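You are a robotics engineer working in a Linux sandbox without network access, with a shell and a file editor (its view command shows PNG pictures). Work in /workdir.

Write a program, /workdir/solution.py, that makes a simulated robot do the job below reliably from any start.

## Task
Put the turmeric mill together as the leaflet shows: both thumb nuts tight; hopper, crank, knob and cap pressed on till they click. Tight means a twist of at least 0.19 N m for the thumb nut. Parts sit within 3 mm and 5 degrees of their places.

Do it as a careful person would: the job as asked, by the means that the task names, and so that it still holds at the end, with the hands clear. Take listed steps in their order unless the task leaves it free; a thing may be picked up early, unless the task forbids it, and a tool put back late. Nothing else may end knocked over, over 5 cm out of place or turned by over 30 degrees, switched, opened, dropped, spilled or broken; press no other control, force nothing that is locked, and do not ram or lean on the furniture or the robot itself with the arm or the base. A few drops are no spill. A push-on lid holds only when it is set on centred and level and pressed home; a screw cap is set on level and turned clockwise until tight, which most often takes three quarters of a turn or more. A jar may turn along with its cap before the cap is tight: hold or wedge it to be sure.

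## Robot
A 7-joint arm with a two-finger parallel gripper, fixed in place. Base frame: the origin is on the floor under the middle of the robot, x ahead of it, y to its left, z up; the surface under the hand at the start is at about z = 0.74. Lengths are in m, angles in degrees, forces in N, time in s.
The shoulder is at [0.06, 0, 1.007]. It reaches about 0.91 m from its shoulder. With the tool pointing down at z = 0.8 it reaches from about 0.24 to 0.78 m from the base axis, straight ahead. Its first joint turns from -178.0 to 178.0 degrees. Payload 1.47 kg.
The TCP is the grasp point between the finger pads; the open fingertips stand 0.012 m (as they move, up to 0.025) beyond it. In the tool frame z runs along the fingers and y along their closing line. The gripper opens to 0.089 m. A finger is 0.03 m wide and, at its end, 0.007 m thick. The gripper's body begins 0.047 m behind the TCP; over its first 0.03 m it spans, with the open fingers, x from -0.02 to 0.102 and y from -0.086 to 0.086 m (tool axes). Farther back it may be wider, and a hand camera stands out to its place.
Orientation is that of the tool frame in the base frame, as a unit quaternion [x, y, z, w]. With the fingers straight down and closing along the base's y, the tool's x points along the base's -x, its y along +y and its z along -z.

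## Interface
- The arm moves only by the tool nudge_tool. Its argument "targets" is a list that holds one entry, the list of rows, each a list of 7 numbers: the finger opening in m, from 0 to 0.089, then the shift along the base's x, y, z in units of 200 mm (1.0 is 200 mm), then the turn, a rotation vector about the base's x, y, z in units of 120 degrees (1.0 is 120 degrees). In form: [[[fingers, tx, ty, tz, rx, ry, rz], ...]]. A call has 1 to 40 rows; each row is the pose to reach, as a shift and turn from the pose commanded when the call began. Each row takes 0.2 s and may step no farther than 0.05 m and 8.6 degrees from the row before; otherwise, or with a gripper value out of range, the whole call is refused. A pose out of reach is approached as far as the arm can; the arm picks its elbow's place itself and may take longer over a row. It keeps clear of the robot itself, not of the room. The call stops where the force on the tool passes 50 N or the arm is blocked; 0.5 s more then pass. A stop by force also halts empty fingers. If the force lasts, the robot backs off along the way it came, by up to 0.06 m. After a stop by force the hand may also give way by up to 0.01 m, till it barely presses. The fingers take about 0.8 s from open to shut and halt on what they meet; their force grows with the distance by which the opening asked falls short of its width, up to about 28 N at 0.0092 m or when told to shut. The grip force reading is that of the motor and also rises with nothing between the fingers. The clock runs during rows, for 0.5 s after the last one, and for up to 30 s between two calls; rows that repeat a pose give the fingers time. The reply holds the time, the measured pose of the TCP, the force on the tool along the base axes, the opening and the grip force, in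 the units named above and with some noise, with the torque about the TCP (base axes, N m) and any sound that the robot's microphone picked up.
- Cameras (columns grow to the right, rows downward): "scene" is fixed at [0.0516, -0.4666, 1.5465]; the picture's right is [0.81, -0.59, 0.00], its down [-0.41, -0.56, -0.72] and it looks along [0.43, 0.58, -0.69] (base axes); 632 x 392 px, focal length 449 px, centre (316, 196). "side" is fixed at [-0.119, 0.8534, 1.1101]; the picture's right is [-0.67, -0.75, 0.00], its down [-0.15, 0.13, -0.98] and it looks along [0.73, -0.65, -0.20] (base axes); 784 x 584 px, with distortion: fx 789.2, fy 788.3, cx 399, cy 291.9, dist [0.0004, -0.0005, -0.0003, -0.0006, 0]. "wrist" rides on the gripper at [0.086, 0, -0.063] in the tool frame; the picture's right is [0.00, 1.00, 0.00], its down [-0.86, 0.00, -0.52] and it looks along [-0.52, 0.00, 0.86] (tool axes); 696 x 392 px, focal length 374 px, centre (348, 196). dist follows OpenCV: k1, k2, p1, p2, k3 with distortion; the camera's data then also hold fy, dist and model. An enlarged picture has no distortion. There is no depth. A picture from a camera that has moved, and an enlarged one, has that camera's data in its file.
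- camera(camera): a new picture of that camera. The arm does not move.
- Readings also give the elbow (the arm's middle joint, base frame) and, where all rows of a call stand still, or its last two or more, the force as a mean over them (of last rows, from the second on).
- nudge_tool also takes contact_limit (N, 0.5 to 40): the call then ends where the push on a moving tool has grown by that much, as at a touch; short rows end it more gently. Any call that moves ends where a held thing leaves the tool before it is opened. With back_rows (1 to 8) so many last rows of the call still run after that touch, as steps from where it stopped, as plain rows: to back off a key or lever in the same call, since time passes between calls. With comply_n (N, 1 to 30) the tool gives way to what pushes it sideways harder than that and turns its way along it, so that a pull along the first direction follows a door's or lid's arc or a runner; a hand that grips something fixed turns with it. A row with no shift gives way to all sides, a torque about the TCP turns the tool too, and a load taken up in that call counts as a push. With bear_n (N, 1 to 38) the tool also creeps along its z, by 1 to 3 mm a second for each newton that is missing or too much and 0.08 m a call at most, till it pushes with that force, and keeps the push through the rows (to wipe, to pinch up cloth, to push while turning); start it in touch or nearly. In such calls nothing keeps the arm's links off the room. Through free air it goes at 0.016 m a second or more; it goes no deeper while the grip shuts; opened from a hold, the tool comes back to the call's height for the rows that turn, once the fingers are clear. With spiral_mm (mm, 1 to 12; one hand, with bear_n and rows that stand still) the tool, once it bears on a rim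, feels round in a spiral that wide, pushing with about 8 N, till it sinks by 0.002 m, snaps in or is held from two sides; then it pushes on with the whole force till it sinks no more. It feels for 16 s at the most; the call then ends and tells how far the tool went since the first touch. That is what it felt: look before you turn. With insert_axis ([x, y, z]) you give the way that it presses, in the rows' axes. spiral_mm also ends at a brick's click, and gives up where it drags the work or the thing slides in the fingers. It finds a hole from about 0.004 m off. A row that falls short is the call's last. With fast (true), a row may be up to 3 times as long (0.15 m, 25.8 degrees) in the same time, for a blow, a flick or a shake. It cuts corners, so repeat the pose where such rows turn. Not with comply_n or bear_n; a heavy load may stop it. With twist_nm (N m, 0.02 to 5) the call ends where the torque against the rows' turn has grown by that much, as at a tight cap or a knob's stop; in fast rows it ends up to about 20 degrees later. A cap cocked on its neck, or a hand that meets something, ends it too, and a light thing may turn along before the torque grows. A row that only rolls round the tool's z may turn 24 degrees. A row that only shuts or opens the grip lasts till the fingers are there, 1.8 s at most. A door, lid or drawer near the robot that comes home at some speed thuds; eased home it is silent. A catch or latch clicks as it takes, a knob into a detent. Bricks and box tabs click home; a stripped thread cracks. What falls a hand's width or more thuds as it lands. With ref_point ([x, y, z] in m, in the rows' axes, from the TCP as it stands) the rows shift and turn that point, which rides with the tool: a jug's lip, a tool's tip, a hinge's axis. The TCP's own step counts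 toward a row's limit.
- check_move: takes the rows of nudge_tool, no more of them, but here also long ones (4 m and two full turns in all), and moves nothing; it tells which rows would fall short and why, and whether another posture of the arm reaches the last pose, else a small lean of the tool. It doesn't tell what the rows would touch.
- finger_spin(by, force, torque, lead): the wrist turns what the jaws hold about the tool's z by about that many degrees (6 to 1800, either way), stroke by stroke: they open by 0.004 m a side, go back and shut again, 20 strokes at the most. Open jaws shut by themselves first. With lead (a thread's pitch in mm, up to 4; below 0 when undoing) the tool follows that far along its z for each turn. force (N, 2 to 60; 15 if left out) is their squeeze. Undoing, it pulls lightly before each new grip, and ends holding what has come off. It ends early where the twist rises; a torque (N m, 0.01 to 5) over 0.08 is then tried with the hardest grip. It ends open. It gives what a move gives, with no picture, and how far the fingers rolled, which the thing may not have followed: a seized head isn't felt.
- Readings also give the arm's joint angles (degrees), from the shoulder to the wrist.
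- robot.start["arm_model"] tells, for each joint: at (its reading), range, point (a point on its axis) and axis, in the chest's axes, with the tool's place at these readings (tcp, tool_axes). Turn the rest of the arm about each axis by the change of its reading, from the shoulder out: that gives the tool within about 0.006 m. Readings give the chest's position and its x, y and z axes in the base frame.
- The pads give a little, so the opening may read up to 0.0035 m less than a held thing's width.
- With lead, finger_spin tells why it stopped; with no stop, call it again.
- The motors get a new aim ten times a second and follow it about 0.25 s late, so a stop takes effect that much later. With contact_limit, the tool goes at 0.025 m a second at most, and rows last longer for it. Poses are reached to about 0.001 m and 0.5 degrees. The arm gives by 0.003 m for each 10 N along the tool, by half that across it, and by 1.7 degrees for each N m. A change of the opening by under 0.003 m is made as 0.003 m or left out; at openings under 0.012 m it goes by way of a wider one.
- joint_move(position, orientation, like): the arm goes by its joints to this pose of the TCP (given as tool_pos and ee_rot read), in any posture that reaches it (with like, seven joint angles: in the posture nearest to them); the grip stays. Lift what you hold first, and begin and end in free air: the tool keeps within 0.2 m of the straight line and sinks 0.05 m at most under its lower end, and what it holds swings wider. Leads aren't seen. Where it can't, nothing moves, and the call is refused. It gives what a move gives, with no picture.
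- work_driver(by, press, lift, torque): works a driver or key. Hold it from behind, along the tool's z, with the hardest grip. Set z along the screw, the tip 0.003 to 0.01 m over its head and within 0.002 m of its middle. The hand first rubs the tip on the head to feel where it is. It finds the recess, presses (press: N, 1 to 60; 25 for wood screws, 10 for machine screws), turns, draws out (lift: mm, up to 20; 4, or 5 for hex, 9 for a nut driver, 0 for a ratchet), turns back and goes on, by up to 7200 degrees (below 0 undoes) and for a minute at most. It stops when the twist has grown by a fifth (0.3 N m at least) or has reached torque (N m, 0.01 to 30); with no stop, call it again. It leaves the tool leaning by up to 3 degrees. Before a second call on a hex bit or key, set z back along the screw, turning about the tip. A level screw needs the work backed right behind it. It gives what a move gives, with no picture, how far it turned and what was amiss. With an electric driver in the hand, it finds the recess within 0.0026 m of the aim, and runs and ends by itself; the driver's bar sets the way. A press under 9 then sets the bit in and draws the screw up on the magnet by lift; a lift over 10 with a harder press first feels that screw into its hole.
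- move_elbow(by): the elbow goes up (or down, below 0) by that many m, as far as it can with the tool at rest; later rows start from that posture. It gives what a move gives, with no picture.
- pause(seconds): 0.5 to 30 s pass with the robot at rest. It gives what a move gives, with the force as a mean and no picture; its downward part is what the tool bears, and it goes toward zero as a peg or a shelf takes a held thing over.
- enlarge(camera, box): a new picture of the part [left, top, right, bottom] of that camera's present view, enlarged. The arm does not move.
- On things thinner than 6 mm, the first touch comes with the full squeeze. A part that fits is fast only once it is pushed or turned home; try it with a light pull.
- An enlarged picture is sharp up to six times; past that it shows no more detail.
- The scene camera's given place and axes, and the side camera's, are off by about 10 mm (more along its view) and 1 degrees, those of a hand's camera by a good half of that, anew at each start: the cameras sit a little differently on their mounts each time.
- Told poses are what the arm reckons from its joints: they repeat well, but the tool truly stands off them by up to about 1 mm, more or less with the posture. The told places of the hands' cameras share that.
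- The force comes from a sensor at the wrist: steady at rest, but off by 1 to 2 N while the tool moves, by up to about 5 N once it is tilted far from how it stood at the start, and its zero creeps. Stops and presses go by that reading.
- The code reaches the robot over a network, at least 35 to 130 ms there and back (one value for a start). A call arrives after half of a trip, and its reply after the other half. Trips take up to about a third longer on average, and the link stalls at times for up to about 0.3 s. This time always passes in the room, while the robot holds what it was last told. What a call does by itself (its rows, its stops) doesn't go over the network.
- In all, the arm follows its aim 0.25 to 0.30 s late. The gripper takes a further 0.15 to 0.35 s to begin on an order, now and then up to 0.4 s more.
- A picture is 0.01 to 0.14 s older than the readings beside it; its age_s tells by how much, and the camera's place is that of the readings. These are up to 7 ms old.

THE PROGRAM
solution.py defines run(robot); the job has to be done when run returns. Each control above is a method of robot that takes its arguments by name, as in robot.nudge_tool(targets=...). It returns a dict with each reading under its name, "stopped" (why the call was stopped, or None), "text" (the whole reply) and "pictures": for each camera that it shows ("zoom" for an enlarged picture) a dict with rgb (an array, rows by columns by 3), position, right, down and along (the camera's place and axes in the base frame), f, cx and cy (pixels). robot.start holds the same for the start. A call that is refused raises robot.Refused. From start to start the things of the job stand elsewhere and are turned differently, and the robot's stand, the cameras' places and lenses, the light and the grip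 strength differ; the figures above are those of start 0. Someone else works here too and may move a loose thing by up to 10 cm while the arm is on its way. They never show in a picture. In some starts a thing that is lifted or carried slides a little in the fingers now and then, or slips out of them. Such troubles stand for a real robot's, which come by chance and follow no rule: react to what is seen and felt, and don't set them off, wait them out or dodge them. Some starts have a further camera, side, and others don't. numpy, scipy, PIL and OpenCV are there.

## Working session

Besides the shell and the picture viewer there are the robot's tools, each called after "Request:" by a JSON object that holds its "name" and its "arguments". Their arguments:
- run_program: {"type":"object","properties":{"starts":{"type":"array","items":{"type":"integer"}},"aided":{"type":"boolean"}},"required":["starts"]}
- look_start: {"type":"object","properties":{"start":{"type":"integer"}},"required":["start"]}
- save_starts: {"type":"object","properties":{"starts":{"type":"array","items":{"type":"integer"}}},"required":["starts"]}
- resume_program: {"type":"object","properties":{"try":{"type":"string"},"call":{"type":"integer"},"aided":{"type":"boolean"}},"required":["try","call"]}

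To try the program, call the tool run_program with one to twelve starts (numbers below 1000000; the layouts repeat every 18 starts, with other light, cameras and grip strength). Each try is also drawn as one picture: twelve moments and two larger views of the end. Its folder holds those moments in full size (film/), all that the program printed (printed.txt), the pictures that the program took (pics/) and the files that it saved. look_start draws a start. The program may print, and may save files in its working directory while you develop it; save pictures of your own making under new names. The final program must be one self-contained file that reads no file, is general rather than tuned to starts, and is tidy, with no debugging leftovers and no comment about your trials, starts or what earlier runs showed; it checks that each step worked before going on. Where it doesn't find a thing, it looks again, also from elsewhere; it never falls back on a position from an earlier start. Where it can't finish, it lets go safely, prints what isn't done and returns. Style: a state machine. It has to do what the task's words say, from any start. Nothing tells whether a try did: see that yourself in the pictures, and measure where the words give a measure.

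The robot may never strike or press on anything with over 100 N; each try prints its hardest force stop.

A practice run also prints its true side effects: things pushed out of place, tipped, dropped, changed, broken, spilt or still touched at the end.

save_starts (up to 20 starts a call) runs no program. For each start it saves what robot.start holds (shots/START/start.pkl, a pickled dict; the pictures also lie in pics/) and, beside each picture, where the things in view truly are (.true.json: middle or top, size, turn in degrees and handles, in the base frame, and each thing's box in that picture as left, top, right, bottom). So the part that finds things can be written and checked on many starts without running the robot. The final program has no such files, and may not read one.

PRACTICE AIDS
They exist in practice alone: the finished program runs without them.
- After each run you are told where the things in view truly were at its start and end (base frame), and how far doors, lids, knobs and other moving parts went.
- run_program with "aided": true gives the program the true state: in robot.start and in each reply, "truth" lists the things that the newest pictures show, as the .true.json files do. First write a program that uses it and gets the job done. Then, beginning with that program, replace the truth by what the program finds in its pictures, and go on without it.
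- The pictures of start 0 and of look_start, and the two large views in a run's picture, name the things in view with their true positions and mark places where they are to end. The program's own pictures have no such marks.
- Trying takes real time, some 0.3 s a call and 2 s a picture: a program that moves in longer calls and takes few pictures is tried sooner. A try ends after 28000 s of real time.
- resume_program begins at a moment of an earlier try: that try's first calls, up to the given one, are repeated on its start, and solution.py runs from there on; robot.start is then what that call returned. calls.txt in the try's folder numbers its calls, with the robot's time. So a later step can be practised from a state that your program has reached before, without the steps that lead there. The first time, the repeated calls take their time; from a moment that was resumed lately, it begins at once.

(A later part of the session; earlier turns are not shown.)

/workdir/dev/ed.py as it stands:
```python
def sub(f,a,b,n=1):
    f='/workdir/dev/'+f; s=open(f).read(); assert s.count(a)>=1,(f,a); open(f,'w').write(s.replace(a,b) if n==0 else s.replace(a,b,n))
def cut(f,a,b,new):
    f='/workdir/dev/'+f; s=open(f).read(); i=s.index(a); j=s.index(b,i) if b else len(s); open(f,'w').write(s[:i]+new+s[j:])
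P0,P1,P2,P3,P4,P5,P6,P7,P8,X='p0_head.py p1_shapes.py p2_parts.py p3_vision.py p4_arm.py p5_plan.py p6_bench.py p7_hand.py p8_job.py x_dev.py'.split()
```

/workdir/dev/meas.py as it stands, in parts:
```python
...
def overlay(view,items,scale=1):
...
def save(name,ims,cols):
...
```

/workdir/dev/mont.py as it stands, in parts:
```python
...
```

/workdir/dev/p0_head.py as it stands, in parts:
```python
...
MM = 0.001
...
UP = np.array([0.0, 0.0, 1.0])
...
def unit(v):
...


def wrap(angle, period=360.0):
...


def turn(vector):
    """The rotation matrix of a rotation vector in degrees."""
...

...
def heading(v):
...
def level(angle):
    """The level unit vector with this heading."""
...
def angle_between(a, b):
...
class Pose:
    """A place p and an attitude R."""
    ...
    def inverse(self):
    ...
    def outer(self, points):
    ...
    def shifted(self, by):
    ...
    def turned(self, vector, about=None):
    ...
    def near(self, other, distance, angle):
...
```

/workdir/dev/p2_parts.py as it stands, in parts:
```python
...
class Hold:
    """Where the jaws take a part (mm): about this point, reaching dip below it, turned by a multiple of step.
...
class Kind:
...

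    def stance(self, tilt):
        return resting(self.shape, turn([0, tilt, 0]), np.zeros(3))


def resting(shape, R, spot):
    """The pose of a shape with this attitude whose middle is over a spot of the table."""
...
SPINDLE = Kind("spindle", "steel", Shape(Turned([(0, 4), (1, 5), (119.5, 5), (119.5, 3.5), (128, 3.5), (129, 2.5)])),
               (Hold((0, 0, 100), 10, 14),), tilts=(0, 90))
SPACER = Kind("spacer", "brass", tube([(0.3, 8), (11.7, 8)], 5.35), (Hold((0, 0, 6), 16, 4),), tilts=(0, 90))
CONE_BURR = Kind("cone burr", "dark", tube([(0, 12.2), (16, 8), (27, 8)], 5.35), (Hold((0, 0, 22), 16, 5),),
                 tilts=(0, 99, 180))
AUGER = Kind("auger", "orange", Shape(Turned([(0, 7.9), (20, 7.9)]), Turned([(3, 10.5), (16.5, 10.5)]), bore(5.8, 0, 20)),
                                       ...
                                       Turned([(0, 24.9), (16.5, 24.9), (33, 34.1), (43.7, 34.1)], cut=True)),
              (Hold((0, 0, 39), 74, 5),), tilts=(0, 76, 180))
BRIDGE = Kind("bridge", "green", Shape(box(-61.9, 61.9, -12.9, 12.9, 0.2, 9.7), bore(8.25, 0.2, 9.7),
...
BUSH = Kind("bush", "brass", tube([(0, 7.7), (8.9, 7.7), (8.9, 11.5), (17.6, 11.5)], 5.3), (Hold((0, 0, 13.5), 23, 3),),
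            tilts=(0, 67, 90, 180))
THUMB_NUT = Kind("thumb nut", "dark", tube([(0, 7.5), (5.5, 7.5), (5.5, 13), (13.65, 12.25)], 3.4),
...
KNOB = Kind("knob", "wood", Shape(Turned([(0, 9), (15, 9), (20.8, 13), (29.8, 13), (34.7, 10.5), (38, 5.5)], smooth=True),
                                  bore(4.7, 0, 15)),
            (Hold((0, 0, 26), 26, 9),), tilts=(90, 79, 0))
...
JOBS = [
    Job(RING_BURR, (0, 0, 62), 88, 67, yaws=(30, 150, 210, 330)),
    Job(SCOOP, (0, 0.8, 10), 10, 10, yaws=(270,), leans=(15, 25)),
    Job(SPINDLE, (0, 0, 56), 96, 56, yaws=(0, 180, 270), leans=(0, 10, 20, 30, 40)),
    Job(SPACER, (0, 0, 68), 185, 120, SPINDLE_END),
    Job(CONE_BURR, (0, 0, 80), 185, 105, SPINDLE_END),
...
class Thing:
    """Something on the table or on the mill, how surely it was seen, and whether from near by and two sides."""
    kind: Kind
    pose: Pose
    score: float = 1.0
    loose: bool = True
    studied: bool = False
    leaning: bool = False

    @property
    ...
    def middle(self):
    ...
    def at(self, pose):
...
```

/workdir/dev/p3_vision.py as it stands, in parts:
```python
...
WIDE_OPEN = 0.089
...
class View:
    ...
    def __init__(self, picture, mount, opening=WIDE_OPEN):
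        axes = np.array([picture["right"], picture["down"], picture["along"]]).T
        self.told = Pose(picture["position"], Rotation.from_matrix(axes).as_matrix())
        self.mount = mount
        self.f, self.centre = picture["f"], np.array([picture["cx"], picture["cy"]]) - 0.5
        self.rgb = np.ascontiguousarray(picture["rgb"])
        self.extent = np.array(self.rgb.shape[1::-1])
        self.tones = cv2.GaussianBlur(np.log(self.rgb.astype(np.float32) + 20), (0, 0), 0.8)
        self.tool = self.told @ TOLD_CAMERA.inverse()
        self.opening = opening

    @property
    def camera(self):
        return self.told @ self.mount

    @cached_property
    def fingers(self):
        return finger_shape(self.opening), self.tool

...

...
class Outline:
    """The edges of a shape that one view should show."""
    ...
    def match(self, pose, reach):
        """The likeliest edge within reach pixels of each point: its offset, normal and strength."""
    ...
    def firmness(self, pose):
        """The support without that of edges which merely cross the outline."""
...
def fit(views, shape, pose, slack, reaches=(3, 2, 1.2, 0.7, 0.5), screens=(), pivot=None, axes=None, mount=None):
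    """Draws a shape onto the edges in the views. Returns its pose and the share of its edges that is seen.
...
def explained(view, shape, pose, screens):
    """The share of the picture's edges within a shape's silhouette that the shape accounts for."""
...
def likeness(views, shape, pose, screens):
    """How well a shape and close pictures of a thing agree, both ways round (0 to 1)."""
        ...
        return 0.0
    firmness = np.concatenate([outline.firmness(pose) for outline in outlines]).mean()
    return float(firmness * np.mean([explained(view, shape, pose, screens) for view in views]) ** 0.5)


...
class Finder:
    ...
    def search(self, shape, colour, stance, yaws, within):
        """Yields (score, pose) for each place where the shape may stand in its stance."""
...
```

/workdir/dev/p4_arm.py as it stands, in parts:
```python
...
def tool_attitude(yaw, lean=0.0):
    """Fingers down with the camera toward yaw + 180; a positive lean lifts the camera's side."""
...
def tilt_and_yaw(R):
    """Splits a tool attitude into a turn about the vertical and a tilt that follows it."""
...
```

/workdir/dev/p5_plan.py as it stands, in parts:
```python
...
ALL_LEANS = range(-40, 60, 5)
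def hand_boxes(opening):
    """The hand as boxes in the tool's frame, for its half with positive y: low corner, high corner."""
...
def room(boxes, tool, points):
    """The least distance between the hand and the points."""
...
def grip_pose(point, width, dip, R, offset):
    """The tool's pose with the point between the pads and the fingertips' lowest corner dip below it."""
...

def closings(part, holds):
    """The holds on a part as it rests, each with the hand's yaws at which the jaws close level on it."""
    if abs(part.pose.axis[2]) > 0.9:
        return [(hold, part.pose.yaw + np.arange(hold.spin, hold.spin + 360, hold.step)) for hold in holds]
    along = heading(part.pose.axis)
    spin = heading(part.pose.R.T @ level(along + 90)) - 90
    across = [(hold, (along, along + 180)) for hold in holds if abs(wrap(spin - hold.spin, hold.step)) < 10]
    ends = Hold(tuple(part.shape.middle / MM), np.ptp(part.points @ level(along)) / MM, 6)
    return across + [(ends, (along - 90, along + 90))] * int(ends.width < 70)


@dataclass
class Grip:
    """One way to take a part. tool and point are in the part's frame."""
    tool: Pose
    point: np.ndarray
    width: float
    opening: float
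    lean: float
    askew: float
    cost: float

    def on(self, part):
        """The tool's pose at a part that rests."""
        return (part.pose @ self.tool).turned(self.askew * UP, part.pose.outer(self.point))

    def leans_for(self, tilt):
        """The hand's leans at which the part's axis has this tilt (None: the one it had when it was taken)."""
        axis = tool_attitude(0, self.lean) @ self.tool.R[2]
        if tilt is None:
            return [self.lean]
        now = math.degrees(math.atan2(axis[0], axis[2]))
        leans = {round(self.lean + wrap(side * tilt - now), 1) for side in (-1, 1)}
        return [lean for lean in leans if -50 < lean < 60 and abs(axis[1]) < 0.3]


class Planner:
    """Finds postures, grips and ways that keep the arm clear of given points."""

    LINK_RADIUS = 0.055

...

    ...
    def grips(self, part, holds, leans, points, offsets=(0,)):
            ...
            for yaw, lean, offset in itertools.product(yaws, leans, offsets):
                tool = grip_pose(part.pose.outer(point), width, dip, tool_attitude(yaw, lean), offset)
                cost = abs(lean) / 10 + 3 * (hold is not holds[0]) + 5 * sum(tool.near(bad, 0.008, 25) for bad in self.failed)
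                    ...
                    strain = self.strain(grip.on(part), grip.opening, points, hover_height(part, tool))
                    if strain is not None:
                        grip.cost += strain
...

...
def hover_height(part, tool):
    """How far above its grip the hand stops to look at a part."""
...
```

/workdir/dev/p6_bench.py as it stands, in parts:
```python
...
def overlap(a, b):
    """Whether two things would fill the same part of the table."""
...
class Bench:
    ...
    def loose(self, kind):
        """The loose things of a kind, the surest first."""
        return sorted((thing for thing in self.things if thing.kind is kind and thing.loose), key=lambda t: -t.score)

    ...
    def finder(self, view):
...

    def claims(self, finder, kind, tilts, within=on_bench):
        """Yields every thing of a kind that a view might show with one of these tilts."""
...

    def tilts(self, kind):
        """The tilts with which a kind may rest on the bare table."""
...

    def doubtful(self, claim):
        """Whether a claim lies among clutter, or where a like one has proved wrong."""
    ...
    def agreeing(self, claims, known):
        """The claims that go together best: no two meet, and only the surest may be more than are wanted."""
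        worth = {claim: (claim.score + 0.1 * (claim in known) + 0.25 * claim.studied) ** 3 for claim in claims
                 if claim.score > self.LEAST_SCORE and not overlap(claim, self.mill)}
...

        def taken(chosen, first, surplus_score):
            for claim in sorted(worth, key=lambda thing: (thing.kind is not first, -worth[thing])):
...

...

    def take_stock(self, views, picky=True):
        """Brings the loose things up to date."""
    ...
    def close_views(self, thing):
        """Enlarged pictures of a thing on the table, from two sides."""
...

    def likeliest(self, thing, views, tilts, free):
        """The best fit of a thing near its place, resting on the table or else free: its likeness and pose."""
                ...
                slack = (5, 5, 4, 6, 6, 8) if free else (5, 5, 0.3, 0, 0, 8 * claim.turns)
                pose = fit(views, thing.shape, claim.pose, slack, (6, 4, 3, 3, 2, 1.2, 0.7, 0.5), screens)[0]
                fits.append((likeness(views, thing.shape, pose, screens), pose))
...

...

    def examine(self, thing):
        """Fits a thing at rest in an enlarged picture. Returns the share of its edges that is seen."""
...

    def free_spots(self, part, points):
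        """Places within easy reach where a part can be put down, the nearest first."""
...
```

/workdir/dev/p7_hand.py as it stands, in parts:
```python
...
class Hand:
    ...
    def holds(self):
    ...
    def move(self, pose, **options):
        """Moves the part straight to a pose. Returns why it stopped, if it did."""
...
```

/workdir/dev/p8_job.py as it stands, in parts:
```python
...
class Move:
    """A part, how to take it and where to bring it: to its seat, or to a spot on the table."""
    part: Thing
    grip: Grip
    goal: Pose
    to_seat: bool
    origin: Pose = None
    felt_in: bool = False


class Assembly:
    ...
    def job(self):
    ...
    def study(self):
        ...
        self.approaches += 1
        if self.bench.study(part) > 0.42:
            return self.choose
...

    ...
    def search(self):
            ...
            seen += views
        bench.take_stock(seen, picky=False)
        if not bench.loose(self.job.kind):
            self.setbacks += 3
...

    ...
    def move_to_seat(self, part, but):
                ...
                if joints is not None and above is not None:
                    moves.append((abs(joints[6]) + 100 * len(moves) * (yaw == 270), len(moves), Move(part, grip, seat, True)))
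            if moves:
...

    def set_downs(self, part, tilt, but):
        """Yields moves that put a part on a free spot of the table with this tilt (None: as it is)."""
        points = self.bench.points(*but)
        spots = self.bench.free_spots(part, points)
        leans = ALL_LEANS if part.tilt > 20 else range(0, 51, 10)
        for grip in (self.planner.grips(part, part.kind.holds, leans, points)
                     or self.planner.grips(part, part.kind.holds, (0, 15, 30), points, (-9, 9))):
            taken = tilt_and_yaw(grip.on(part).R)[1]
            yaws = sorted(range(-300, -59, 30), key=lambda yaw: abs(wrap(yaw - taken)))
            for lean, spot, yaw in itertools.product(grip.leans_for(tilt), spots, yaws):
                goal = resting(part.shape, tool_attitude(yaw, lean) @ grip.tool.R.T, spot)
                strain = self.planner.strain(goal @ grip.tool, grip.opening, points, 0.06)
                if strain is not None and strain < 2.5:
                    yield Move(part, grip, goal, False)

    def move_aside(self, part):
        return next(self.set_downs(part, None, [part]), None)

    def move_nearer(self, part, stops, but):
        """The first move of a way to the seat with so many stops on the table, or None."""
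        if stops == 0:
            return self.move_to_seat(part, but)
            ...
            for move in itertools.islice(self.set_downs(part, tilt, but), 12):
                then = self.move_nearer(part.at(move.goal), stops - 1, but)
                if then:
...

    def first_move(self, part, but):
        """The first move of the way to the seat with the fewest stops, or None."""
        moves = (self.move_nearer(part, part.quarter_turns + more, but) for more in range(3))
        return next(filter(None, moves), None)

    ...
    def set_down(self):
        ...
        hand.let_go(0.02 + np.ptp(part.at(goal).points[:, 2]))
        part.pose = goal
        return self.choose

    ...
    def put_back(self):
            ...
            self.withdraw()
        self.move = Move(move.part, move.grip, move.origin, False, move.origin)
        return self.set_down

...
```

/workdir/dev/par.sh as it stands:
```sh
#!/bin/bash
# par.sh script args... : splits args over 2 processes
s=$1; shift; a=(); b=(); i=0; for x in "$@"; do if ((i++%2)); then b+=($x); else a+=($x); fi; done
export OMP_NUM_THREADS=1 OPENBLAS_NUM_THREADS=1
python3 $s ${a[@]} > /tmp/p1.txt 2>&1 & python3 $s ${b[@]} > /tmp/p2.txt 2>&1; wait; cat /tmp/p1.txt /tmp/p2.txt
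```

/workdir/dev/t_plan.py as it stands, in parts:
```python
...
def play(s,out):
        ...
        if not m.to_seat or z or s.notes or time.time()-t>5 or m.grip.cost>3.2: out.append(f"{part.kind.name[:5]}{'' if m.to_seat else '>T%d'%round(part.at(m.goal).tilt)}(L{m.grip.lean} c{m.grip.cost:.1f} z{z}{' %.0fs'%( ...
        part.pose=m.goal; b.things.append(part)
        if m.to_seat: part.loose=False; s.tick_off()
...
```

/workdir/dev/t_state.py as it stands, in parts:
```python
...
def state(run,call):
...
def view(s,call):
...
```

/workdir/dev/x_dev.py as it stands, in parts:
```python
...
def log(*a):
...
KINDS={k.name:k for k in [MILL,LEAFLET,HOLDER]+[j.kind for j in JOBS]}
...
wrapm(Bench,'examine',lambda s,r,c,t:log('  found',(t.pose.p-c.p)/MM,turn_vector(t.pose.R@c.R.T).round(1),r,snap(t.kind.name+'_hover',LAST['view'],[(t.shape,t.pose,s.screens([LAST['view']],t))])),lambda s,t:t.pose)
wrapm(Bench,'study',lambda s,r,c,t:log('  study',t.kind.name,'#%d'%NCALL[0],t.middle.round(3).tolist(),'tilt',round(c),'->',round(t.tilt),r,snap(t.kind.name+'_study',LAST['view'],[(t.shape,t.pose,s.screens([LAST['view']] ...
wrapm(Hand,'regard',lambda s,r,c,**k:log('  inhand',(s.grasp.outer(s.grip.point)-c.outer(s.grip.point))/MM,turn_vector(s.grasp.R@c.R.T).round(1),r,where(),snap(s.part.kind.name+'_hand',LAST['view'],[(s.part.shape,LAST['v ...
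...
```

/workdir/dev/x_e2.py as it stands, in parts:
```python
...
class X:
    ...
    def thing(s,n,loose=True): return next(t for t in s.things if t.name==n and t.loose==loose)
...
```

View /tmp/m.png

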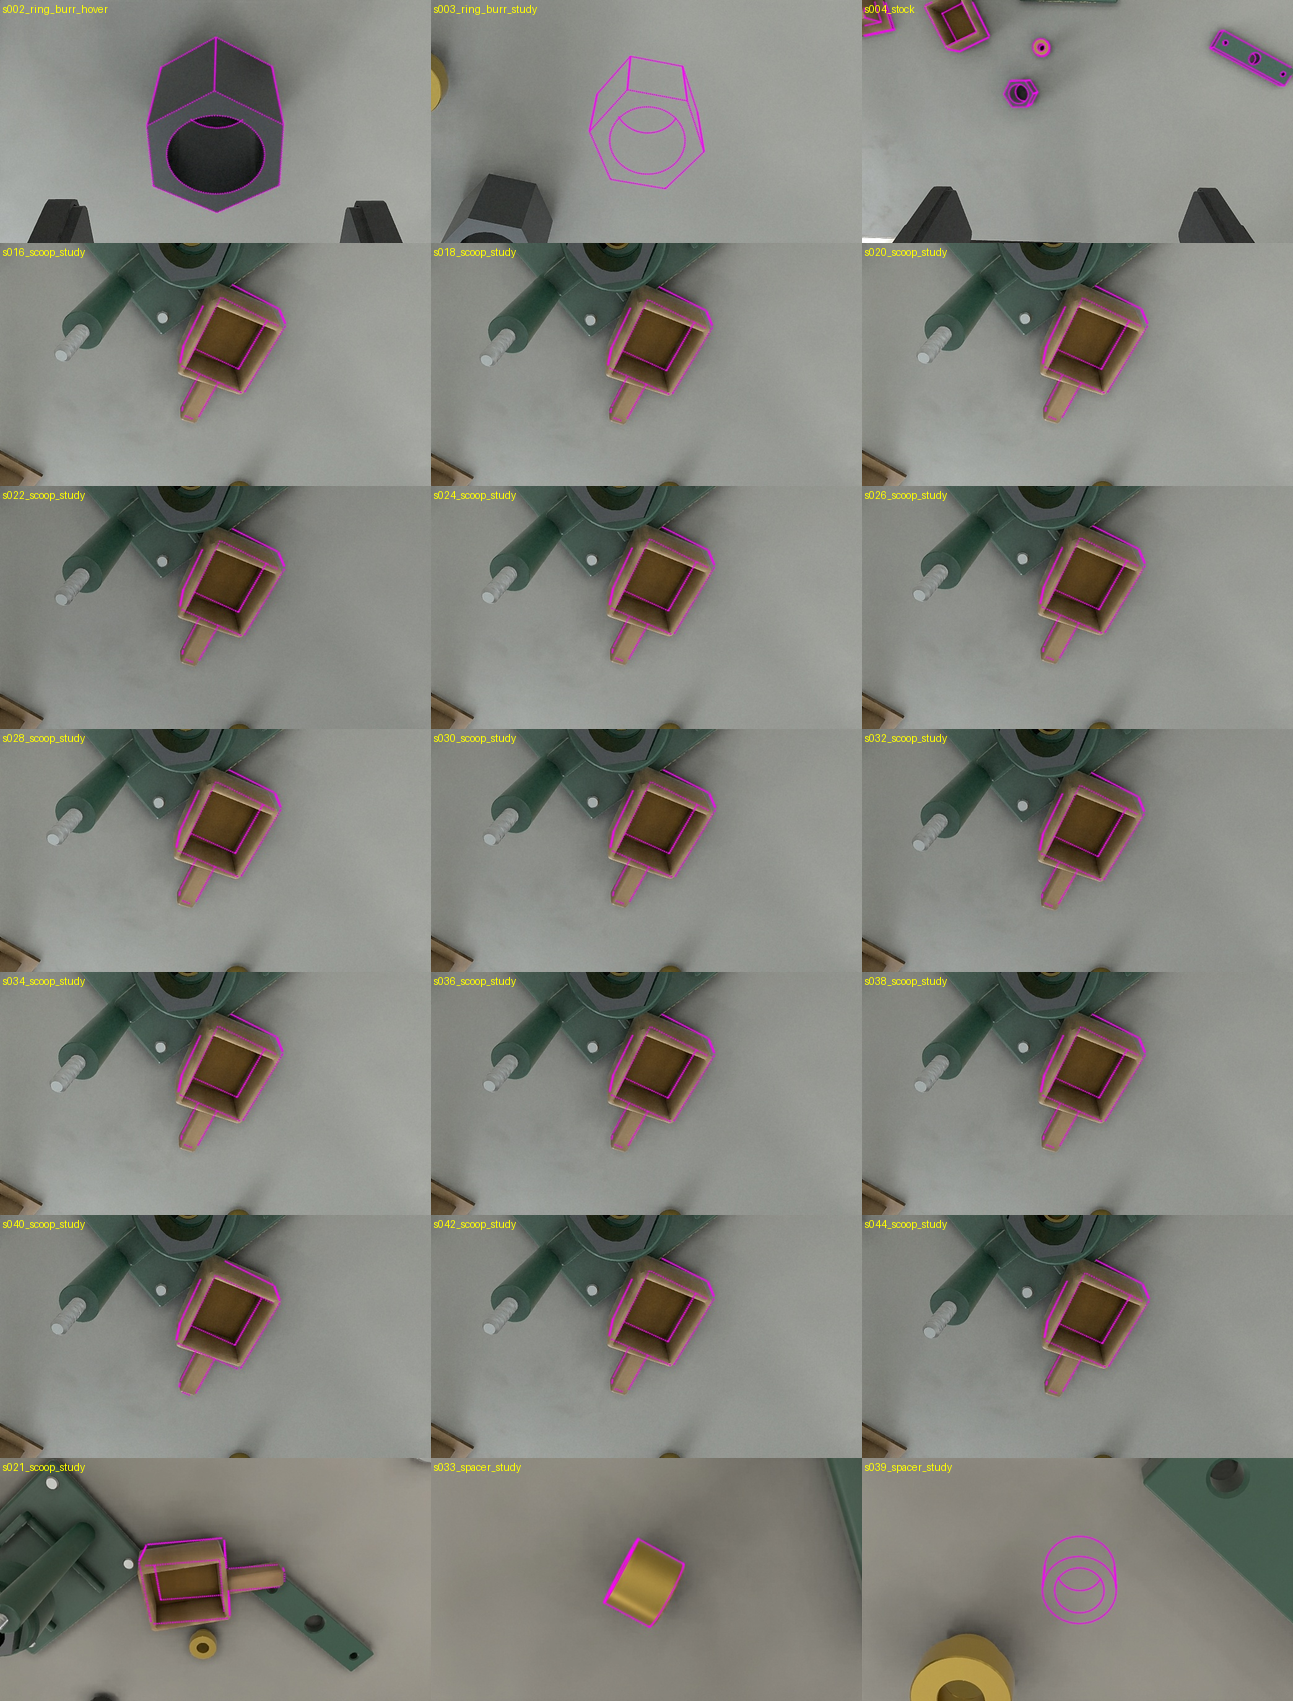

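```bash
cd /workdir && python3 - <<'E'
exec(open('/workdir/dev/ed.py').read())
# parts
sub(P2,"tilts=(0, 99, 180)","tilts=(0, 100, 180)"); sub(P2,"tilts=(0, 76, 180)","tilts=(0, 74.5, 180)"); sub(P2,"tilts=(0, 67, 90, 180)","tilts=(0, 69, 90, 180)")
sub(P2,"(Hold((0, 0, 100), 10, 14),), tilts=(0, 90))","tuple(Hold((0, 0, z), 10, 14) for z in (100, 65, 25)), tilts=(0, 90))")
sub(P2,'''    def stance(self, tilt):
        return resting(self.shape, turn([0, tilt, 0]), np.zeros(3))''','''    def stance(self, tilt, spin):
        return resting(self.shape, turn([0, tilt, 0]) @ turn([0, 0, spin]), np.zeros(3))''')
sub(P2,'''    """Something on the table or on the mill, how surely it was seen, and whether from near by and two sides."""''',
'''    """Something on the table or on the mill, and how surely it was seen.

    A thing is studied once it was seen from near by and from two sides. A leaning one rests on something else.
    """''')
sub(P2,'''    @property
    def quarter_turns(self):
        return quarter''','''    @property
    def trust(self):
        return self.score + 0.25 * self.studied

    @property
    def quarter_turns(self):
        return quarter''')
# vision
cut(P3,"    firmness = np.concatenate([outline.firmness","\n\n# A hue",'''    firmness = min(outline.firmness(pose).mean() for outline in outlines)
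    return float(firmness * np.mean([explained(view, shape, pose, screens) for view in views]) ** 0.5)
''')
# plan
cut(P5,"def closings(","class Planner",'''def closings(part, holds):
    """The holds on a part as it rests, each with the hand's yaws at which the jaws close about level on it."""
    if abs(part.pose.axis[2]) > 0.9:
        return [(hold, part.pose.yaw + np.arange(hold.spin, hold.spin + 360, hold.step)) for hold in holds]
    along = heading(part.pose.axis)
    spin = heading(part.pose.R.T @ level(along + 90)) - 90
    across = [(hold, (along, along + 180)) for hold in holds if abs(wrap(spin - hold.spin, hold.step)) < 16]
    ends = Hold(tuple(part.shape.middle / MM), np.ptp(part.points @ level(along)) / MM, 6)
    by_ends = ends.width < 70 and part.kind.period < 180 and abs(part.pose.axis[2]) < 0.3
    return across + [(ends, (along - 90, along + 90))] * int(by_ends)


def squared(pose, point, jaws):
    """The pose into which jaws that shut along this line turn a part which tilts toward one of them."""
    slant = 90 - angle_between(pose.axis, jaws)
    return pose.turned(slant * unit(np.cross(jaws, pose.axis)), point) if abs(slant) < 45 else pose


@dataclass
class Grip:
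    """One way to take a part, in its frame: the tool as it comes down, the tool once the jaws are shut, and the point."""
    approach: Pose
    tool: Pose
    point: np.ndarray
    width: float
    opening: float
    lean: float
    cost: float

    def on(self, part):
        """The tool's pose at a part that rests."""
        return part.pose @ self.approach

    def leans_for(self, tilt, short=0):
        """The hand's leans at which the part's axis has this tilt (None: the one it had when it was taken).

        They may lie beyond the hand's range by short.
        """
        axis = tool_attitude(0, self.lean) @ self.tool.R[2]
        if tilt is None:
            return [self.lean]
        now = math.degrees(math.atan2(axis[0], axis[2]))
        leans = {round(self.lean + wrap(side * tilt - now), 1) for side in (-1, 1)}
        return [lean for lean in leans if -50 - short < lean < 60 + short and abs(axis[1]) < 0.3]


''')
cut(P5,"                tool = grip_pose(part.pose.outer(point)","                    if strain is not None:",'''                spot = part.pose.outer(point)
                tool = grip_pose(spot, width, dip, tool_attitude(yaw, lean), offset)
                if room(hand_boxes(width)[3:], tool, part.points) < 3 * MM:
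                    continue
                approach, held = tool.turned(hold.askew * UP, spot), squared(part.pose, spot, tool.R[:, 1])
                cost = abs(lean) / 10 + held.gap(part.pose)[1] / 5 + 3 * (hold is not holds[0])
                cost += 5 * sum(approach.near(bad, 0.008, 25) for bad in self.failed)
                for spare, narrow in ((16 * MM, 0), (8 * MM, 1)):
                    grip = Grip(part.pose.inverse() @ approach, held.inverse() @ tool, point, width,
                                min(span + spare, WIDE_OPEN), lean, cost + narrow)
                    strain = self.strain(approach, grip.opening, points, hover_height(part, tool))
''')
# bench
sub(P6,"key=lambda t: -t.score)","key=lambda t: -t.trust)")
cut(P6,"    def claims(self","    def tilts",'''    def claims(self, finder, kind, tilts, spins=(0,), within=on_bench):
        """Yields every thing of a kind that a view might show with one of these tilts and spins about its axis."""
        for tilt in tilts:
            yaws = range(0, (kind.period if tilt % 180 == 0 else 360) or 1, 10)
            for spin in spins if tilt % 180 else (0,):
                for score, pose in finder.search(kind.shape, kind.colour, kind.stance(tilt, spin), yaws, within):
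                    yield Thing(kind, pose, score)

''')
cut(P6,"        worth = {claim:","        def taken(",'''        worth = {claim: (claim.trust + 0.1 * (claim in known)) ** 3 for claim in claims
                 if claim.score > self.LEAST_SCORE and (claim.leaning or not overlap(claim, self.mill))}

        @lru_cache(maxsize=None)
        def meet(a, b):
            return (a.kind is b.kind or not (a.leaning or b.leaning)) and overlap(a, b)

''')
cut(P6,"    def likeliest(self","    def examine",'''    def likeliest(self, thing, views, tilts, spins=(0,), free=False):
        """The best fit of a thing near its place, resting on the table or else free: its likeness and pose."""
        shape, screens, fits = thing.shape, self.screens(views, thing), []
        claims = [claim for finder in map(self.finder, views) for claim in self.claims(
            finder, thing.kind, tilts, spins, lambda spot: math.dist(spot, thing.middle) < 0.7 * shape.size + 0.01)]
        reaches = [shape.size / share / MM for share in (8, 10, 14)] * free + [6, 4, 3, 3, 2, 1.2, 0.7, 0.5]
        for claim in (thing, *claims):
            slack = (5, 5, 4, 6, 6, 8) if free else (5, 5, 0.3, 0, 0, 8 * claim.turns)
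            pose = fit(views, shape, claim.pose, slack, reaches, screens)[0]
            fits.append((likeness(views, shape, pose, screens) if views else 0.0, pose))
        return max(fits, key=lambda result: result[0])

    def settle(self, thing, views):
        """Settles how a fallen part rests: on the table, or leaning on something. Returns its likeness."""
        kind = thing.kind
        merit, thing.pose = self.likeliest(thing, views, kind.tilts)
        for tilts in ((), range(0, 181, 20)) if len(views) > 1 else ():
            if merit < (0.33 if tilts else 0.6):
                free, pose = self.likeliest(thing, views, tilts, range(0, kind.period or 1, 90), free=True)
                if free > merit + 0.08:
                    merit, thing.pose = free, pose
        gap = thing.points[:, 2].min() - self.table_z
        thing.pose = thing.pose.shifted(max(-gap, 0) * UP)
        thing.leaning = gap > 3 * MM or min(abs(thing.tilt - tilt) for tilt in kind.tilts) > 4
        if not thing.leaning:
            tilt = min(kind.tilts, key=lambda tilt: abs(thing.tilt - tilt))
            R = turn((tilt - thing.tilt) * unit(np.cross(UP, thing.pose.axis))) @ thing.pose.R
            thing.pose = resting(thing.shape, R, np.array([*thing.middle[:2], self.table_z]))
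        return merit

    def study(self, thing):
        """Looks closely at what may be a fallen part. Returns its likeness."""
        merit = self.settle(thing, self.close_views(thing))
        thing.score, thing.studied = max(merit, 0.45), True
        return merit

    def trace(self, kind, views):
        """Studies the faint signs of a missing part, which may lie on or against something. Tells if it is found."""
        alike = [thing for thing in self.things if thing.loose and thing.kind.colour == kind.colour and thing.score > 0.5]
        signs = [claim for view in views for claim in self.claims(self.finder(view), kind, range(0, 181, 45))]
        for _ in range(3):
            signs = [sign for sign in signs if sign.score > 0.12 and not any(overlap(sign, thing) for thing in alike)]
            if signs:
                sign = max(signs, key=lambda claim: claim.score - 0.3 * self.doubtful(claim))
                alike.append(sign.at(sign.pose))
                if self.study(sign) > 0.3:
                    self.things.append(sign)
                    return True
        return False

''')
# job
sub(P8,'''    """A part, how to take it and where to bring it: to its seat, or to a spot on the table."""
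    part: Thing
    grip: Grip
    goal: Pose
    to_seat: bool
    origin: Pose = None
    felt_in: bool = False
''','''    """A part, how to take it and where to bring it: to its seat, or to a spot on the table, where it comes to rest."""
    part: Thing
    grip: Grip
    goal: Pose
    rest: Pose = None
    origin: Pose = None
    felt_in: bool = False

    @property
    def to_seat(self):
        return self.rest is None
''')
sub(P8,"if self.bench.study(part) > 0.42:","if self.bench.study(part) > 0.18:")
sub(P8,'''        bench.take_stock(seen, picky=False)
        if not bench.loose(self.job.kind):''','''        if not bench.trace(kind, seen):
            bench.take_stock(seen, picky=False)
        if not bench.loose(self.job.kind):''')
sub(P8,"Move(part, grip, seat, True)","Move(part, grip, seat)")
cut(P8,"    def set_downs(","    def move_aside",'''    def set_downs(self, part, tilt, but):
        """Yields moves that put a part on a free spot of the table with this tilt (None: as it is).

        A squat part may be let go somewhat short of that tilt, and then settles by itself.
        """
        points = self.bench.points(*but)
        spots = self.bench.free_spots(part, points)
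        leans = ALL_LEANS if part.tilt > 20 else range(0, 51, 10)
        grips = (self.planner.grips(part, part.kind.holds, leans, points)
                 or self.planner.grips(part, part.kind.holds, (0, 15, 30), points, (-9, 9)))
        for short, grip in itertools.product((0,) if tilt is None or part.kind is KNOB else (0, 15), grips):
            taken = tilt_and_yaw(grip.on(part).R)[1]
            yaws = sorted(range(-300, -59, 30), key=lambda yaw: abs(wrap(yaw - taken)))
            for lean, spot, yaw in itertools.product(grip.leans_for(tilt, short), spots, yaws):
                goal, rest = (resting(part.shape, tool_attitude(yaw, angle) @ grip.tool.R.T, spot)
                              for angle in (lean - math.copysign(short, lean), lean))
                strain = self.planner.strain(goal @ grip.tool, grip.opening, points, 0.06)
                if strain is not None and strain < 2.5:
                    yield Move(part, grip, goal, rest)

''')
sub(P8,"part.at(move.goal), stops - 1","part.at(move.rest), stops - 1")
sub(P8,'''        """The first move of the way to the seat with the fewest stops, or None."""
        moves = (self.move_nearer(part, part.quarter_turns + more, but) for more in range(3))
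''','''        """The first move of the way to the seat with the fewest stops, or None. A leaning part is put down first."""
        if part.leaning:
            tilts = [90] if part.kind is SPINDLE else sorted(part.kind.tilts, key=lambda tilt: abs(tilt - part.tilt))
            moves = (move for tilt in (*tilts, None) for move in self.set_downs(part, tilt, but))
        else:
            moves = (self.move_nearer(part, part.quarter_turns + more, but) for more in range(3))
''')
sub(P8,"        part.pose = goal\n        return self.choose","        part.pose, part.studied = self.move.rest, False\n        return self.choose")
sub(P8,"Move(move.part, move.grip, move.origin, False, move.origin)","Move(move.part, move.grip, move.origin, move.origin, move.origin)")
sub(X,"'->',round(t.tilt),r,","'->',round(t.tilt),'LEANING'*t.leaning,r,")
sub('t_plan.py',"part.pose=m.goal;","part.pose=m.rest or m.goal;")
E
cat > dev/t_study.py <<'E'
exec(open('/workdir/dev/t_state.py').read())
import re
def cases(run):
    for l in open(f'/workdir/runs/{run}/log.txt'):
        m=re.match(r'  study (.*) #(\d+) (\[.*\]) tilt (\d+) -> (\d+)',l)
        if m: yield m[1],int(m[2]),np.array(eval(m[3])),int(m[5])
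for run in sys.argv[1:]:
    seen=[]; ims=[]
    for name,call,mid,tilt in cases(run):
        if any(n==name and np.linalg.norm(mid-m)<.004 for n,m in seen) or name in('ring burr','spacer','fineness ring'): continue
        seen.append((name,mid)); t0=time.time()
        s=state(run,call); b=s.bench; kind=KINDS[name]
        calls=[v[0] for v in s.P['views'] if v[0]<=call][-2:]; views=[view(s,c) for c in calls]
        b.things=[t for t in b.things if t.kind is not kind or np.linalg.norm(t.middle-mid)>.05]
        th=Thing(kind,resting(kind.shape,turn([0,tilt,0]),np.r_[mid[:2],b.table_z]))
        m=b.settle(th,views); t1=time.time(); b.things.append(th); s.todo=[j for j in JOBS if j.kind is kind]
        mv=s.first_move(th,[th]) if m>.18 else None
        print(run[-7:],name,call,'T%d %.2f'%(round(th.tilt),m),'LEAN'*th.leaning,th.middle.round(3),'%.0f+%.0fs'%(t1-t0,time.time()-t1),mv and (mv.grip.lean,round(mv.grip.cost,1),'seat' if mv.to_seat else (round(th.at(mv.goal).tilt),round(th.at(mv.rest).tilt))),flush=True)
E
time dev/par.sh dev/t_study.py 031_start17 031_start5 031_start15 031_start0 031_start9 028_start0 031_start3 2>&1 | sed 's/np.float64//g'
```

```text
start17 scoop 204 T0 0.39  [0.469 0.094 0.757] 7+0s (15, (3.1), 'seat')
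start17 spindle 260 T90 0.00  [0.929 0.066 0.746] 1+0s None
start17 spindle 290 T0 0.39  [0.715 0.077 0.805] 1+1s (0, (0.4), 'seat')
start17 auger 400 T90 0.25  [0.54  0.131 0.751] 10+3s (45, (9.1), (15, 0))
start17 auger 426 T90 0.22  [0.548 0.064 0.751] 9+2s (-20, (12.2), (90, 90))
start17 auger 652 T90 0.21  [0.551 0.063 0.751] 8+3s (0, (8.7), (90, 90))
start15 scoop 173 T171 0.36 LEAN [0.583 0.071 0.76 ] 4+1s (0, (7.5), (180, 180))
start15 cone burr 322 T100 0.36  [0.59  0.355 0.751] 1+1s (-30, (3.9), (15, 0))
_start9 cone burr 225 T0 0.50  [0.487 0.21  0.753] 1+1s (0, (0.4), 'seat')
_start9 hopper 304 T74 0.36  [ 0.465 -0.091  0.772] 2+1s (-25, (6.9), (0, 0))
_start9 hopper 335 T0 0.54  [ 0.431 -0.17   0.762] 2+0s (0, (0.5), 'seat')
_start3 spindle 105 T96 0.27 LEAN [0.544 0.01  0.754] 6+1s (-35, (8.8), (90, 90))
_start3 spindle 141 T99 0.20 LEAN [0.543 0.011 0.754] 6+1s (0, (1.4), (90, 90))
_start3 spindle 255 T95 0.23 LEAN [0.539 0.012 0.75 ] 5+0s (-35, (5.4), (90, 90))
_start3 spindle 416 T0 0.12  [0.394 0.596 0.805] 6+0s None
_start3 spindle 427 T90 0.19  [0.348 0.59  0.745] 4+0s (-35, (4.4), 'seat')
_start3 spindle 463 T90 0.09  [0.327 0.703 0.745] 4+0s None
_start3 spindle 474 T90 0.12  [0.406 0.589 0.745] 4+0s None
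_start3 spindle 485 T172 0.39 LEAN [0.325 0.649 0.805] 6+3s (-35, (6.1), (105, 90))
_start3 spindle 499 T90 0.32  [0.244 0.588 0.745] 4+0s (-35, (4.7), 'seat')
_start3 spindle 513 T18 0.32 LEAN [0.248 0.687 0.804] 5+1s (50, (6.2), (90, 90))
_start3 spindle 565 T100 0.23 LEAN [0.543 0.011 0.755] 6+1s (0, (1.4), (90, 90))
_start3 spindle 612 T107 0.30 LEAN [0.541 0.009 0.762] 5+1s None
_start5 scoop 140 T9 0.38 LEAN [0.535 0.072 0.762] 5+0s (0, (2.6), (0, 0))
_start5 auger 426 T0 0.37  [0.704 0.072 0.751] 2+1s (0, (0.7), 'seat')
_start5 hopper 471 T74 0.43  [ 0.456 -0.468  0.773] 2+1s (-15, (2.3), (0, 0))
_start5 bridge 546 T0 0.62  [ 0.644 -0.243  0.746] 1+0s (0, (0.5), 'seat')
_start5 bush 596 T180 0.64  [0.403 0.138 0.749] 2+3s (-35, (3.9), (90, 90))
_start5 bush 623 T69 0.64  [0.409 0.139 0.751] 2+0s (-10, (1.7), (0, 0))
_start5 bush 647 T69 0.50  [0.357 0.174 0.751] 2+0s (-10, (2.4), (0, 0))
_start5 bush 671 T0 0.77  [0.39  0.188 0.749] 2+0s (0, (0.8), 'seat')
_start5 bush 693 T180 0.61  [0.349 0.202 0.749] 2+3s (-35, (3.9), (90, 90))
_start5 bush 716 T90 0.46  [0.375 0.183 0.752] 2+1s (-35, (5.3), (0, 0))
_start0 scoop 137 T0 0.39  [0.517 0.285 0.757] 3+0s (15, (2.5), 'seat')
_start0 cone burr 226 T100 0.57  [0.525 0.185 0.751] 1+5s (0, (2.0), (100, 100))
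_start0 scoop 88 T0 0.41  [0.433 0.386 0.757] 4+0s (15, (3.0), 'seat')
_start0 scoop 111 T0 0.41  [0.457 0.312 0.757] 4+0s (15, (2.8), 'seat')
_start0 cone burr 198 T0 0.52  [0.492 0.201 0.754] 1+1s (0, (0.4), 'seat')
_start0 hopper 262 T74 0.52  [0.764 0.061 0.773] 2+1s (15, (1.9), (15, 0))
_start0 hopper 315 T75 0.40  [ 0.812 -0.06   0.773] 9+1s (-40, (4.9), (0, 0))
real	2m11.413s
user	2m51.124s
sys	0m1.748s
```

```bash
cd /workdir && grep -n 'study spindle' runs/031_start3/log.txt | sed -n '5,14p' | cut -c1-100; python3 dev/mont.py /tmp/m.png 3 0.55 0 $(grep 'study spindle #\(416\|427\|463\|485\|499\|513\)' runs/031_start3/log.txt | awk '{print "runs/031_start3/"$NF"_spindle_study.jpg"}')
```

```text
52:  study spindle #307 [0.538, 0.003, 0.745] tilt 0 -> 90 0.5 s024
58:  study spindle #364 [0.532, 0.008, 0.745] tilt 0 -> 90 0.41 s028
62:  study spindle #416 [0.394, 0.596, 0.805] tilt 90 -> 0 0.38 s031
65:  study spindle #427 [0.299, 0.608, 0.805] tilt 0 -> 0 0.24 s033
69:  study spindle #463 [0.327, 0.605, 0.805] tilt 90 -> 0 0.32 s036
72:  study spindle #474 [0.309, 0.607, 0.805] tilt 90 -> 0 0.35 s038
75:  study spindle #485 [0.343, 0.59, 0.745] tilt 90 -> 90 0.31 s040
78:  study spindle #499 [0.238, 0.592, 0.745] tilt 90 -> 90 0.39 s042
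81:  study spindle #513 [0.214, 0.639, 0.805] tilt 0 -> 0 0.2 s044
85:  study spindle #565 [0.538, 0.016, 0.745] tilt 90 -> 90 0.39 s047
```

View /tmp/m.png

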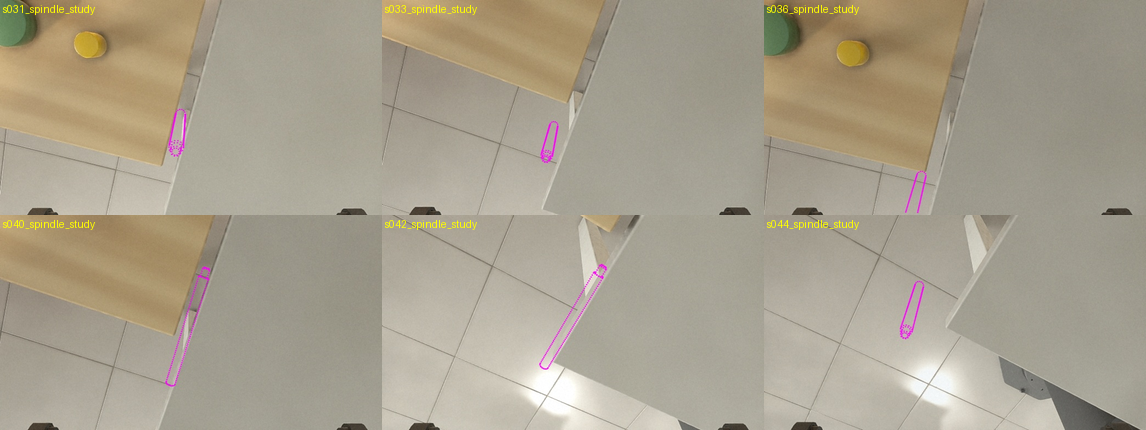

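```bash
cd /workdir && python3 - <<'E'
exec(open('/workdir/dev/ed.py').read())
sub(P6,'''        for tilts in ((), range(0, 181, 20)) if len(views) > 1 else ():
            if merit < (0.33 if tilts else 0.6):
                free, pose = self.likeliest(thing, views, tilts, range(0, kind.period or 1, 90), free=True)
''','''        for enough, tilts, spins in ((0.6, kind.tilts, (0,)), (0.33, range(0, 181, 20), range(0, kind.period or 1, 90))):
            if merit < enough and len(views) > 1:
                free, pose = self.likeliest(thing, views, tilts, spins, free=True)
''')
E
cat > /tmp/a.py <<'E'
exec(open('/workdir/dev/t_state.py').read())
ims=[]
for call in (105,141):
    s=state('031_start3',call); b=s.bench; kind=SPINDLE
    calls=[v[0] for v in s.P['views'] if v[0]<=call][-2:]; views=[view(s,c) for c in calls]
    b.things=[t for t in b.things if t.kind is not kind]
    th=Thing(kind,resting(kind.shape,turn([0,90,0]),np.r_[.54,.01,b.table_z])); m=b.settle(th,views); scr=b.screens(views)
    R=turn([0,0,137])@turn([0,110,0]); P=Pose(np.array([.54,.011,.767])-R@kind.shape.middle,R)
    P=fit(views,kind.shape,P,(5,5,4,6,6,8),(4,3,2,1.2,.7,.5),scr)[0]
    print(m,th.tilt,heading(th.pose.axis),'true',likeness(views,kind.shape,P,scr),th.at(P).tilt,th.at(P).middle,[(round(Outline(v,kind.shape,P,scr).firmness(P).mean(),2),round(explained(v,kind.shape,P,scr),2)) for v in views])
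    for t in (80,100,110,120): print(t,[[(round(c.score,2),round(heading(c.pose.axis)),c.middle.round(3).tolist()) for c in b.claims(b.finder(v),kind,[t],within=lambda p:math.dist(p,th.middle)<.1)] for v in views])
    ims+=[overlay(v,[(th.shape,th.pose,scr)]) for v in views]
save('t',ims,2)
E
python3 /tmp/a.py | sed 's/np.float64//g;s/np.float32//g'
```

```text
0.2697523653243076 94.92535291670995 146.4289787355326 true 0.11410396539094202 109.5599922989458 [0.54020521 0.00986345 0.76579067] [((0.23), 0.55), ((0.16), 0.53)]
80 [[(0.4, 132, [0.534, 0.012, 0.756])], [(0.24, -30, [0.516, 0.027, 0.756])]]
100 [[(0.44, 141, [0.534, 0.011, 0.755])], [(0.28, 150, [0.536, 0.016, 0.755])]]
110 [[((0.46), -52, [0.542, 0.011, 0.765])], [(0.28, 150, [0.535, 0.016, 0.765])]]
120 [[(0.45, -58, [0.541, 0.017, 0.775])], [(0.28, 150, [0.529, 0.016, 0.775])]]
0.1959324181335182 98.38829956440702 148.74760812342285 true 0.10331668514506565 110.0582813907409 [0.5399435  0.01106389 0.76617248] [((0.18), 0.43), ((0.16), 0.45)]
80 [[(0.35, 131, [0.537, 0.01, 0.756])], [(0.2, -30, [0.512, 0.029, 0.756])]]
100 [[(0.32, 140, [0.54, 0.006, 0.755])], [((0.34), 149, [0.538, 0.014, 0.755])]]
110 [[(0.25, 149, [0.534, 0.015, 0.765])], [(0.24, 151, [0.537, 0.013, 0.765])]]
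120 [[(0.3, 151, [0.537, 0.021, 0.775])], [(0.2, 140, [0.532, 0.018, 0.775])]]
```

View /workdir/pics/t.png

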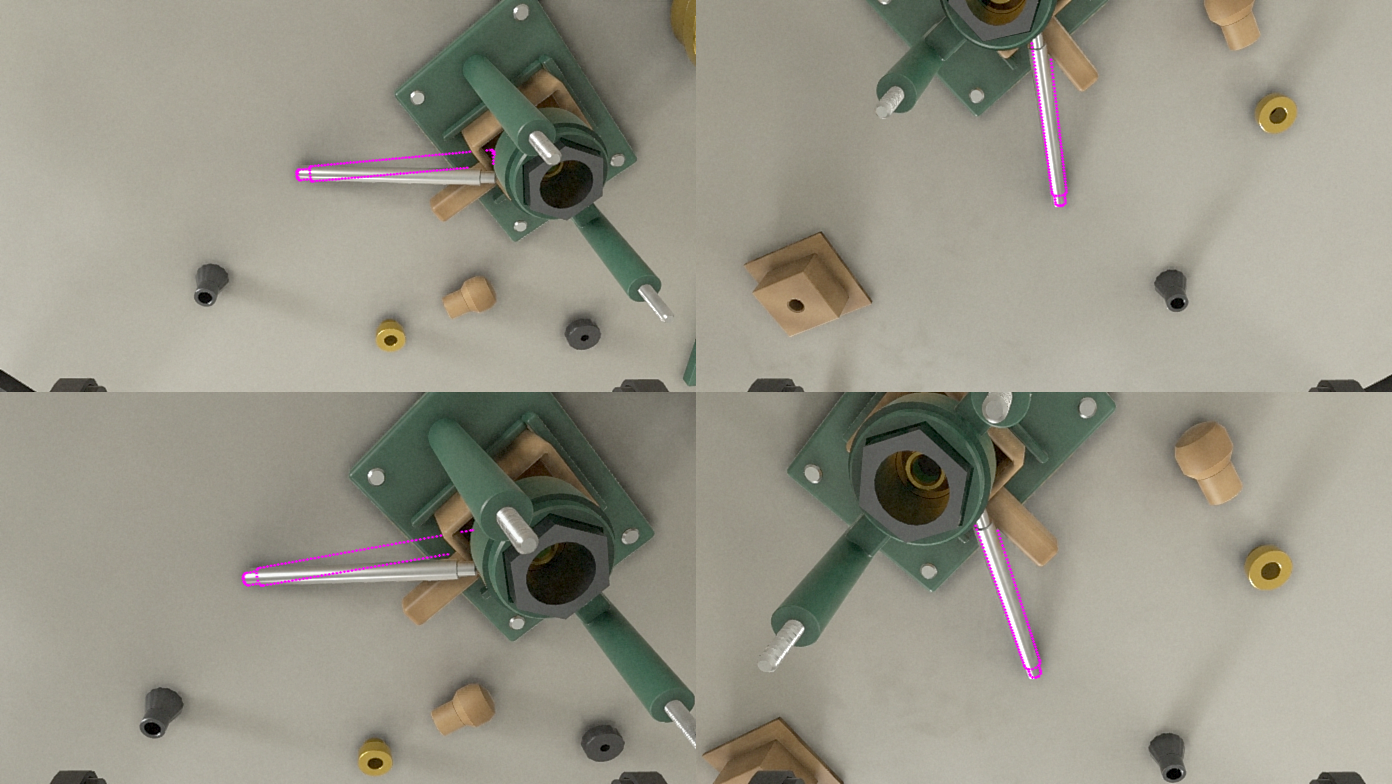

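```bash
cd /workdir && python3 - <<'E'
exec(open('/workdir/dev/ed.py').read())
sub(P6,'''        for enough, tilts, spins in ((0.6, kind.tilts, (0,)), (0.33, range(0, 181, 20), range(0, kind.period or 1, 90))):
''','''        any_way = range(0, 181, 5 if kind is SPINDLE else 20), range(0, kind.period or 1, 90)
        for enough, tilts, spins in ((0.6, kind.tilts, (0,)), (0.33, *any_way)):
''')
sub(P6,'''        reaches = [shape.size / share / MM for share in (8, 10, 14)] * free + [6, 4, 3, 3, 2, 1.2, 0.7, 0.5]
''','')
sub(P6,"slack, reaches, screens)[0]","slack, (6, 4, 3, 3, 2, 1.2, 0.7, 0.5), screens)[0]")
E
time dev/par.sh dev/t_study.py 031_start3 031_start15 2>&1 | sed 's/np.float64//g'
```

```text
_start3 spindle 105 T90 0.16  [0.544 0.011 0.745] 18+0s None
_start3 spindle 141 T106 0.20 LEAN [0.54  0.015 0.761] 17+1s (0, (1.4), (90, 90))
_start3 spindle 255 T95 0.19 LEAN [0.534 0.006 0.75 ] 15+1s (-30, (9.0), (90, 90))
_start3 spindle 416 T167 0.36 LEAN [0.336 0.645 0.804] 17+4s (-30, (5.0), (90, 90))
_start3 spindle 427 T90 0.19  [0.348 0.59  0.745] 12+0s (-35, (4.4), 'seat')
_start3 spindle 463 T100 0.22 LEAN [0.328 0.707 0.755] 11+0s (-10, (5.6), (90, 90))
Traceback (most recent call last):
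  File "/workdir/dev/t_study.py", line 18, in <module>
    print(run[-7:],name,call,'T%d %.2f'%(round(th.tilt),m),'LEAN'*th.leaning,th.middle.round(3),'%.0f+%.0fs'%(t1-t0,time.time()-t1),mv and (mv.grip.lean,round(mv.grip.cost,1),'seat' if mv.to_seat else (round(th.at(mv.goal).tilt),round(th.at(mv.rest).tilt))),flush=True)
                                                           ~~~~~~^~~~~~~~~~~
TypeError: can't multiply sequence by non-int of type 'numpy.bool'
start15 scoop 173 T8 0.48 LEAN [0.583 0.071 0.761] 10+0s (10, (5.2), (0, 0))
start15 cone burr 322 T100 0.36  [0.59  0.355 0.751] 3+1s (-30, (3.9), (15, 0))
real	1m50.848s
user	1m55.096s
sys	0m2.164s
```

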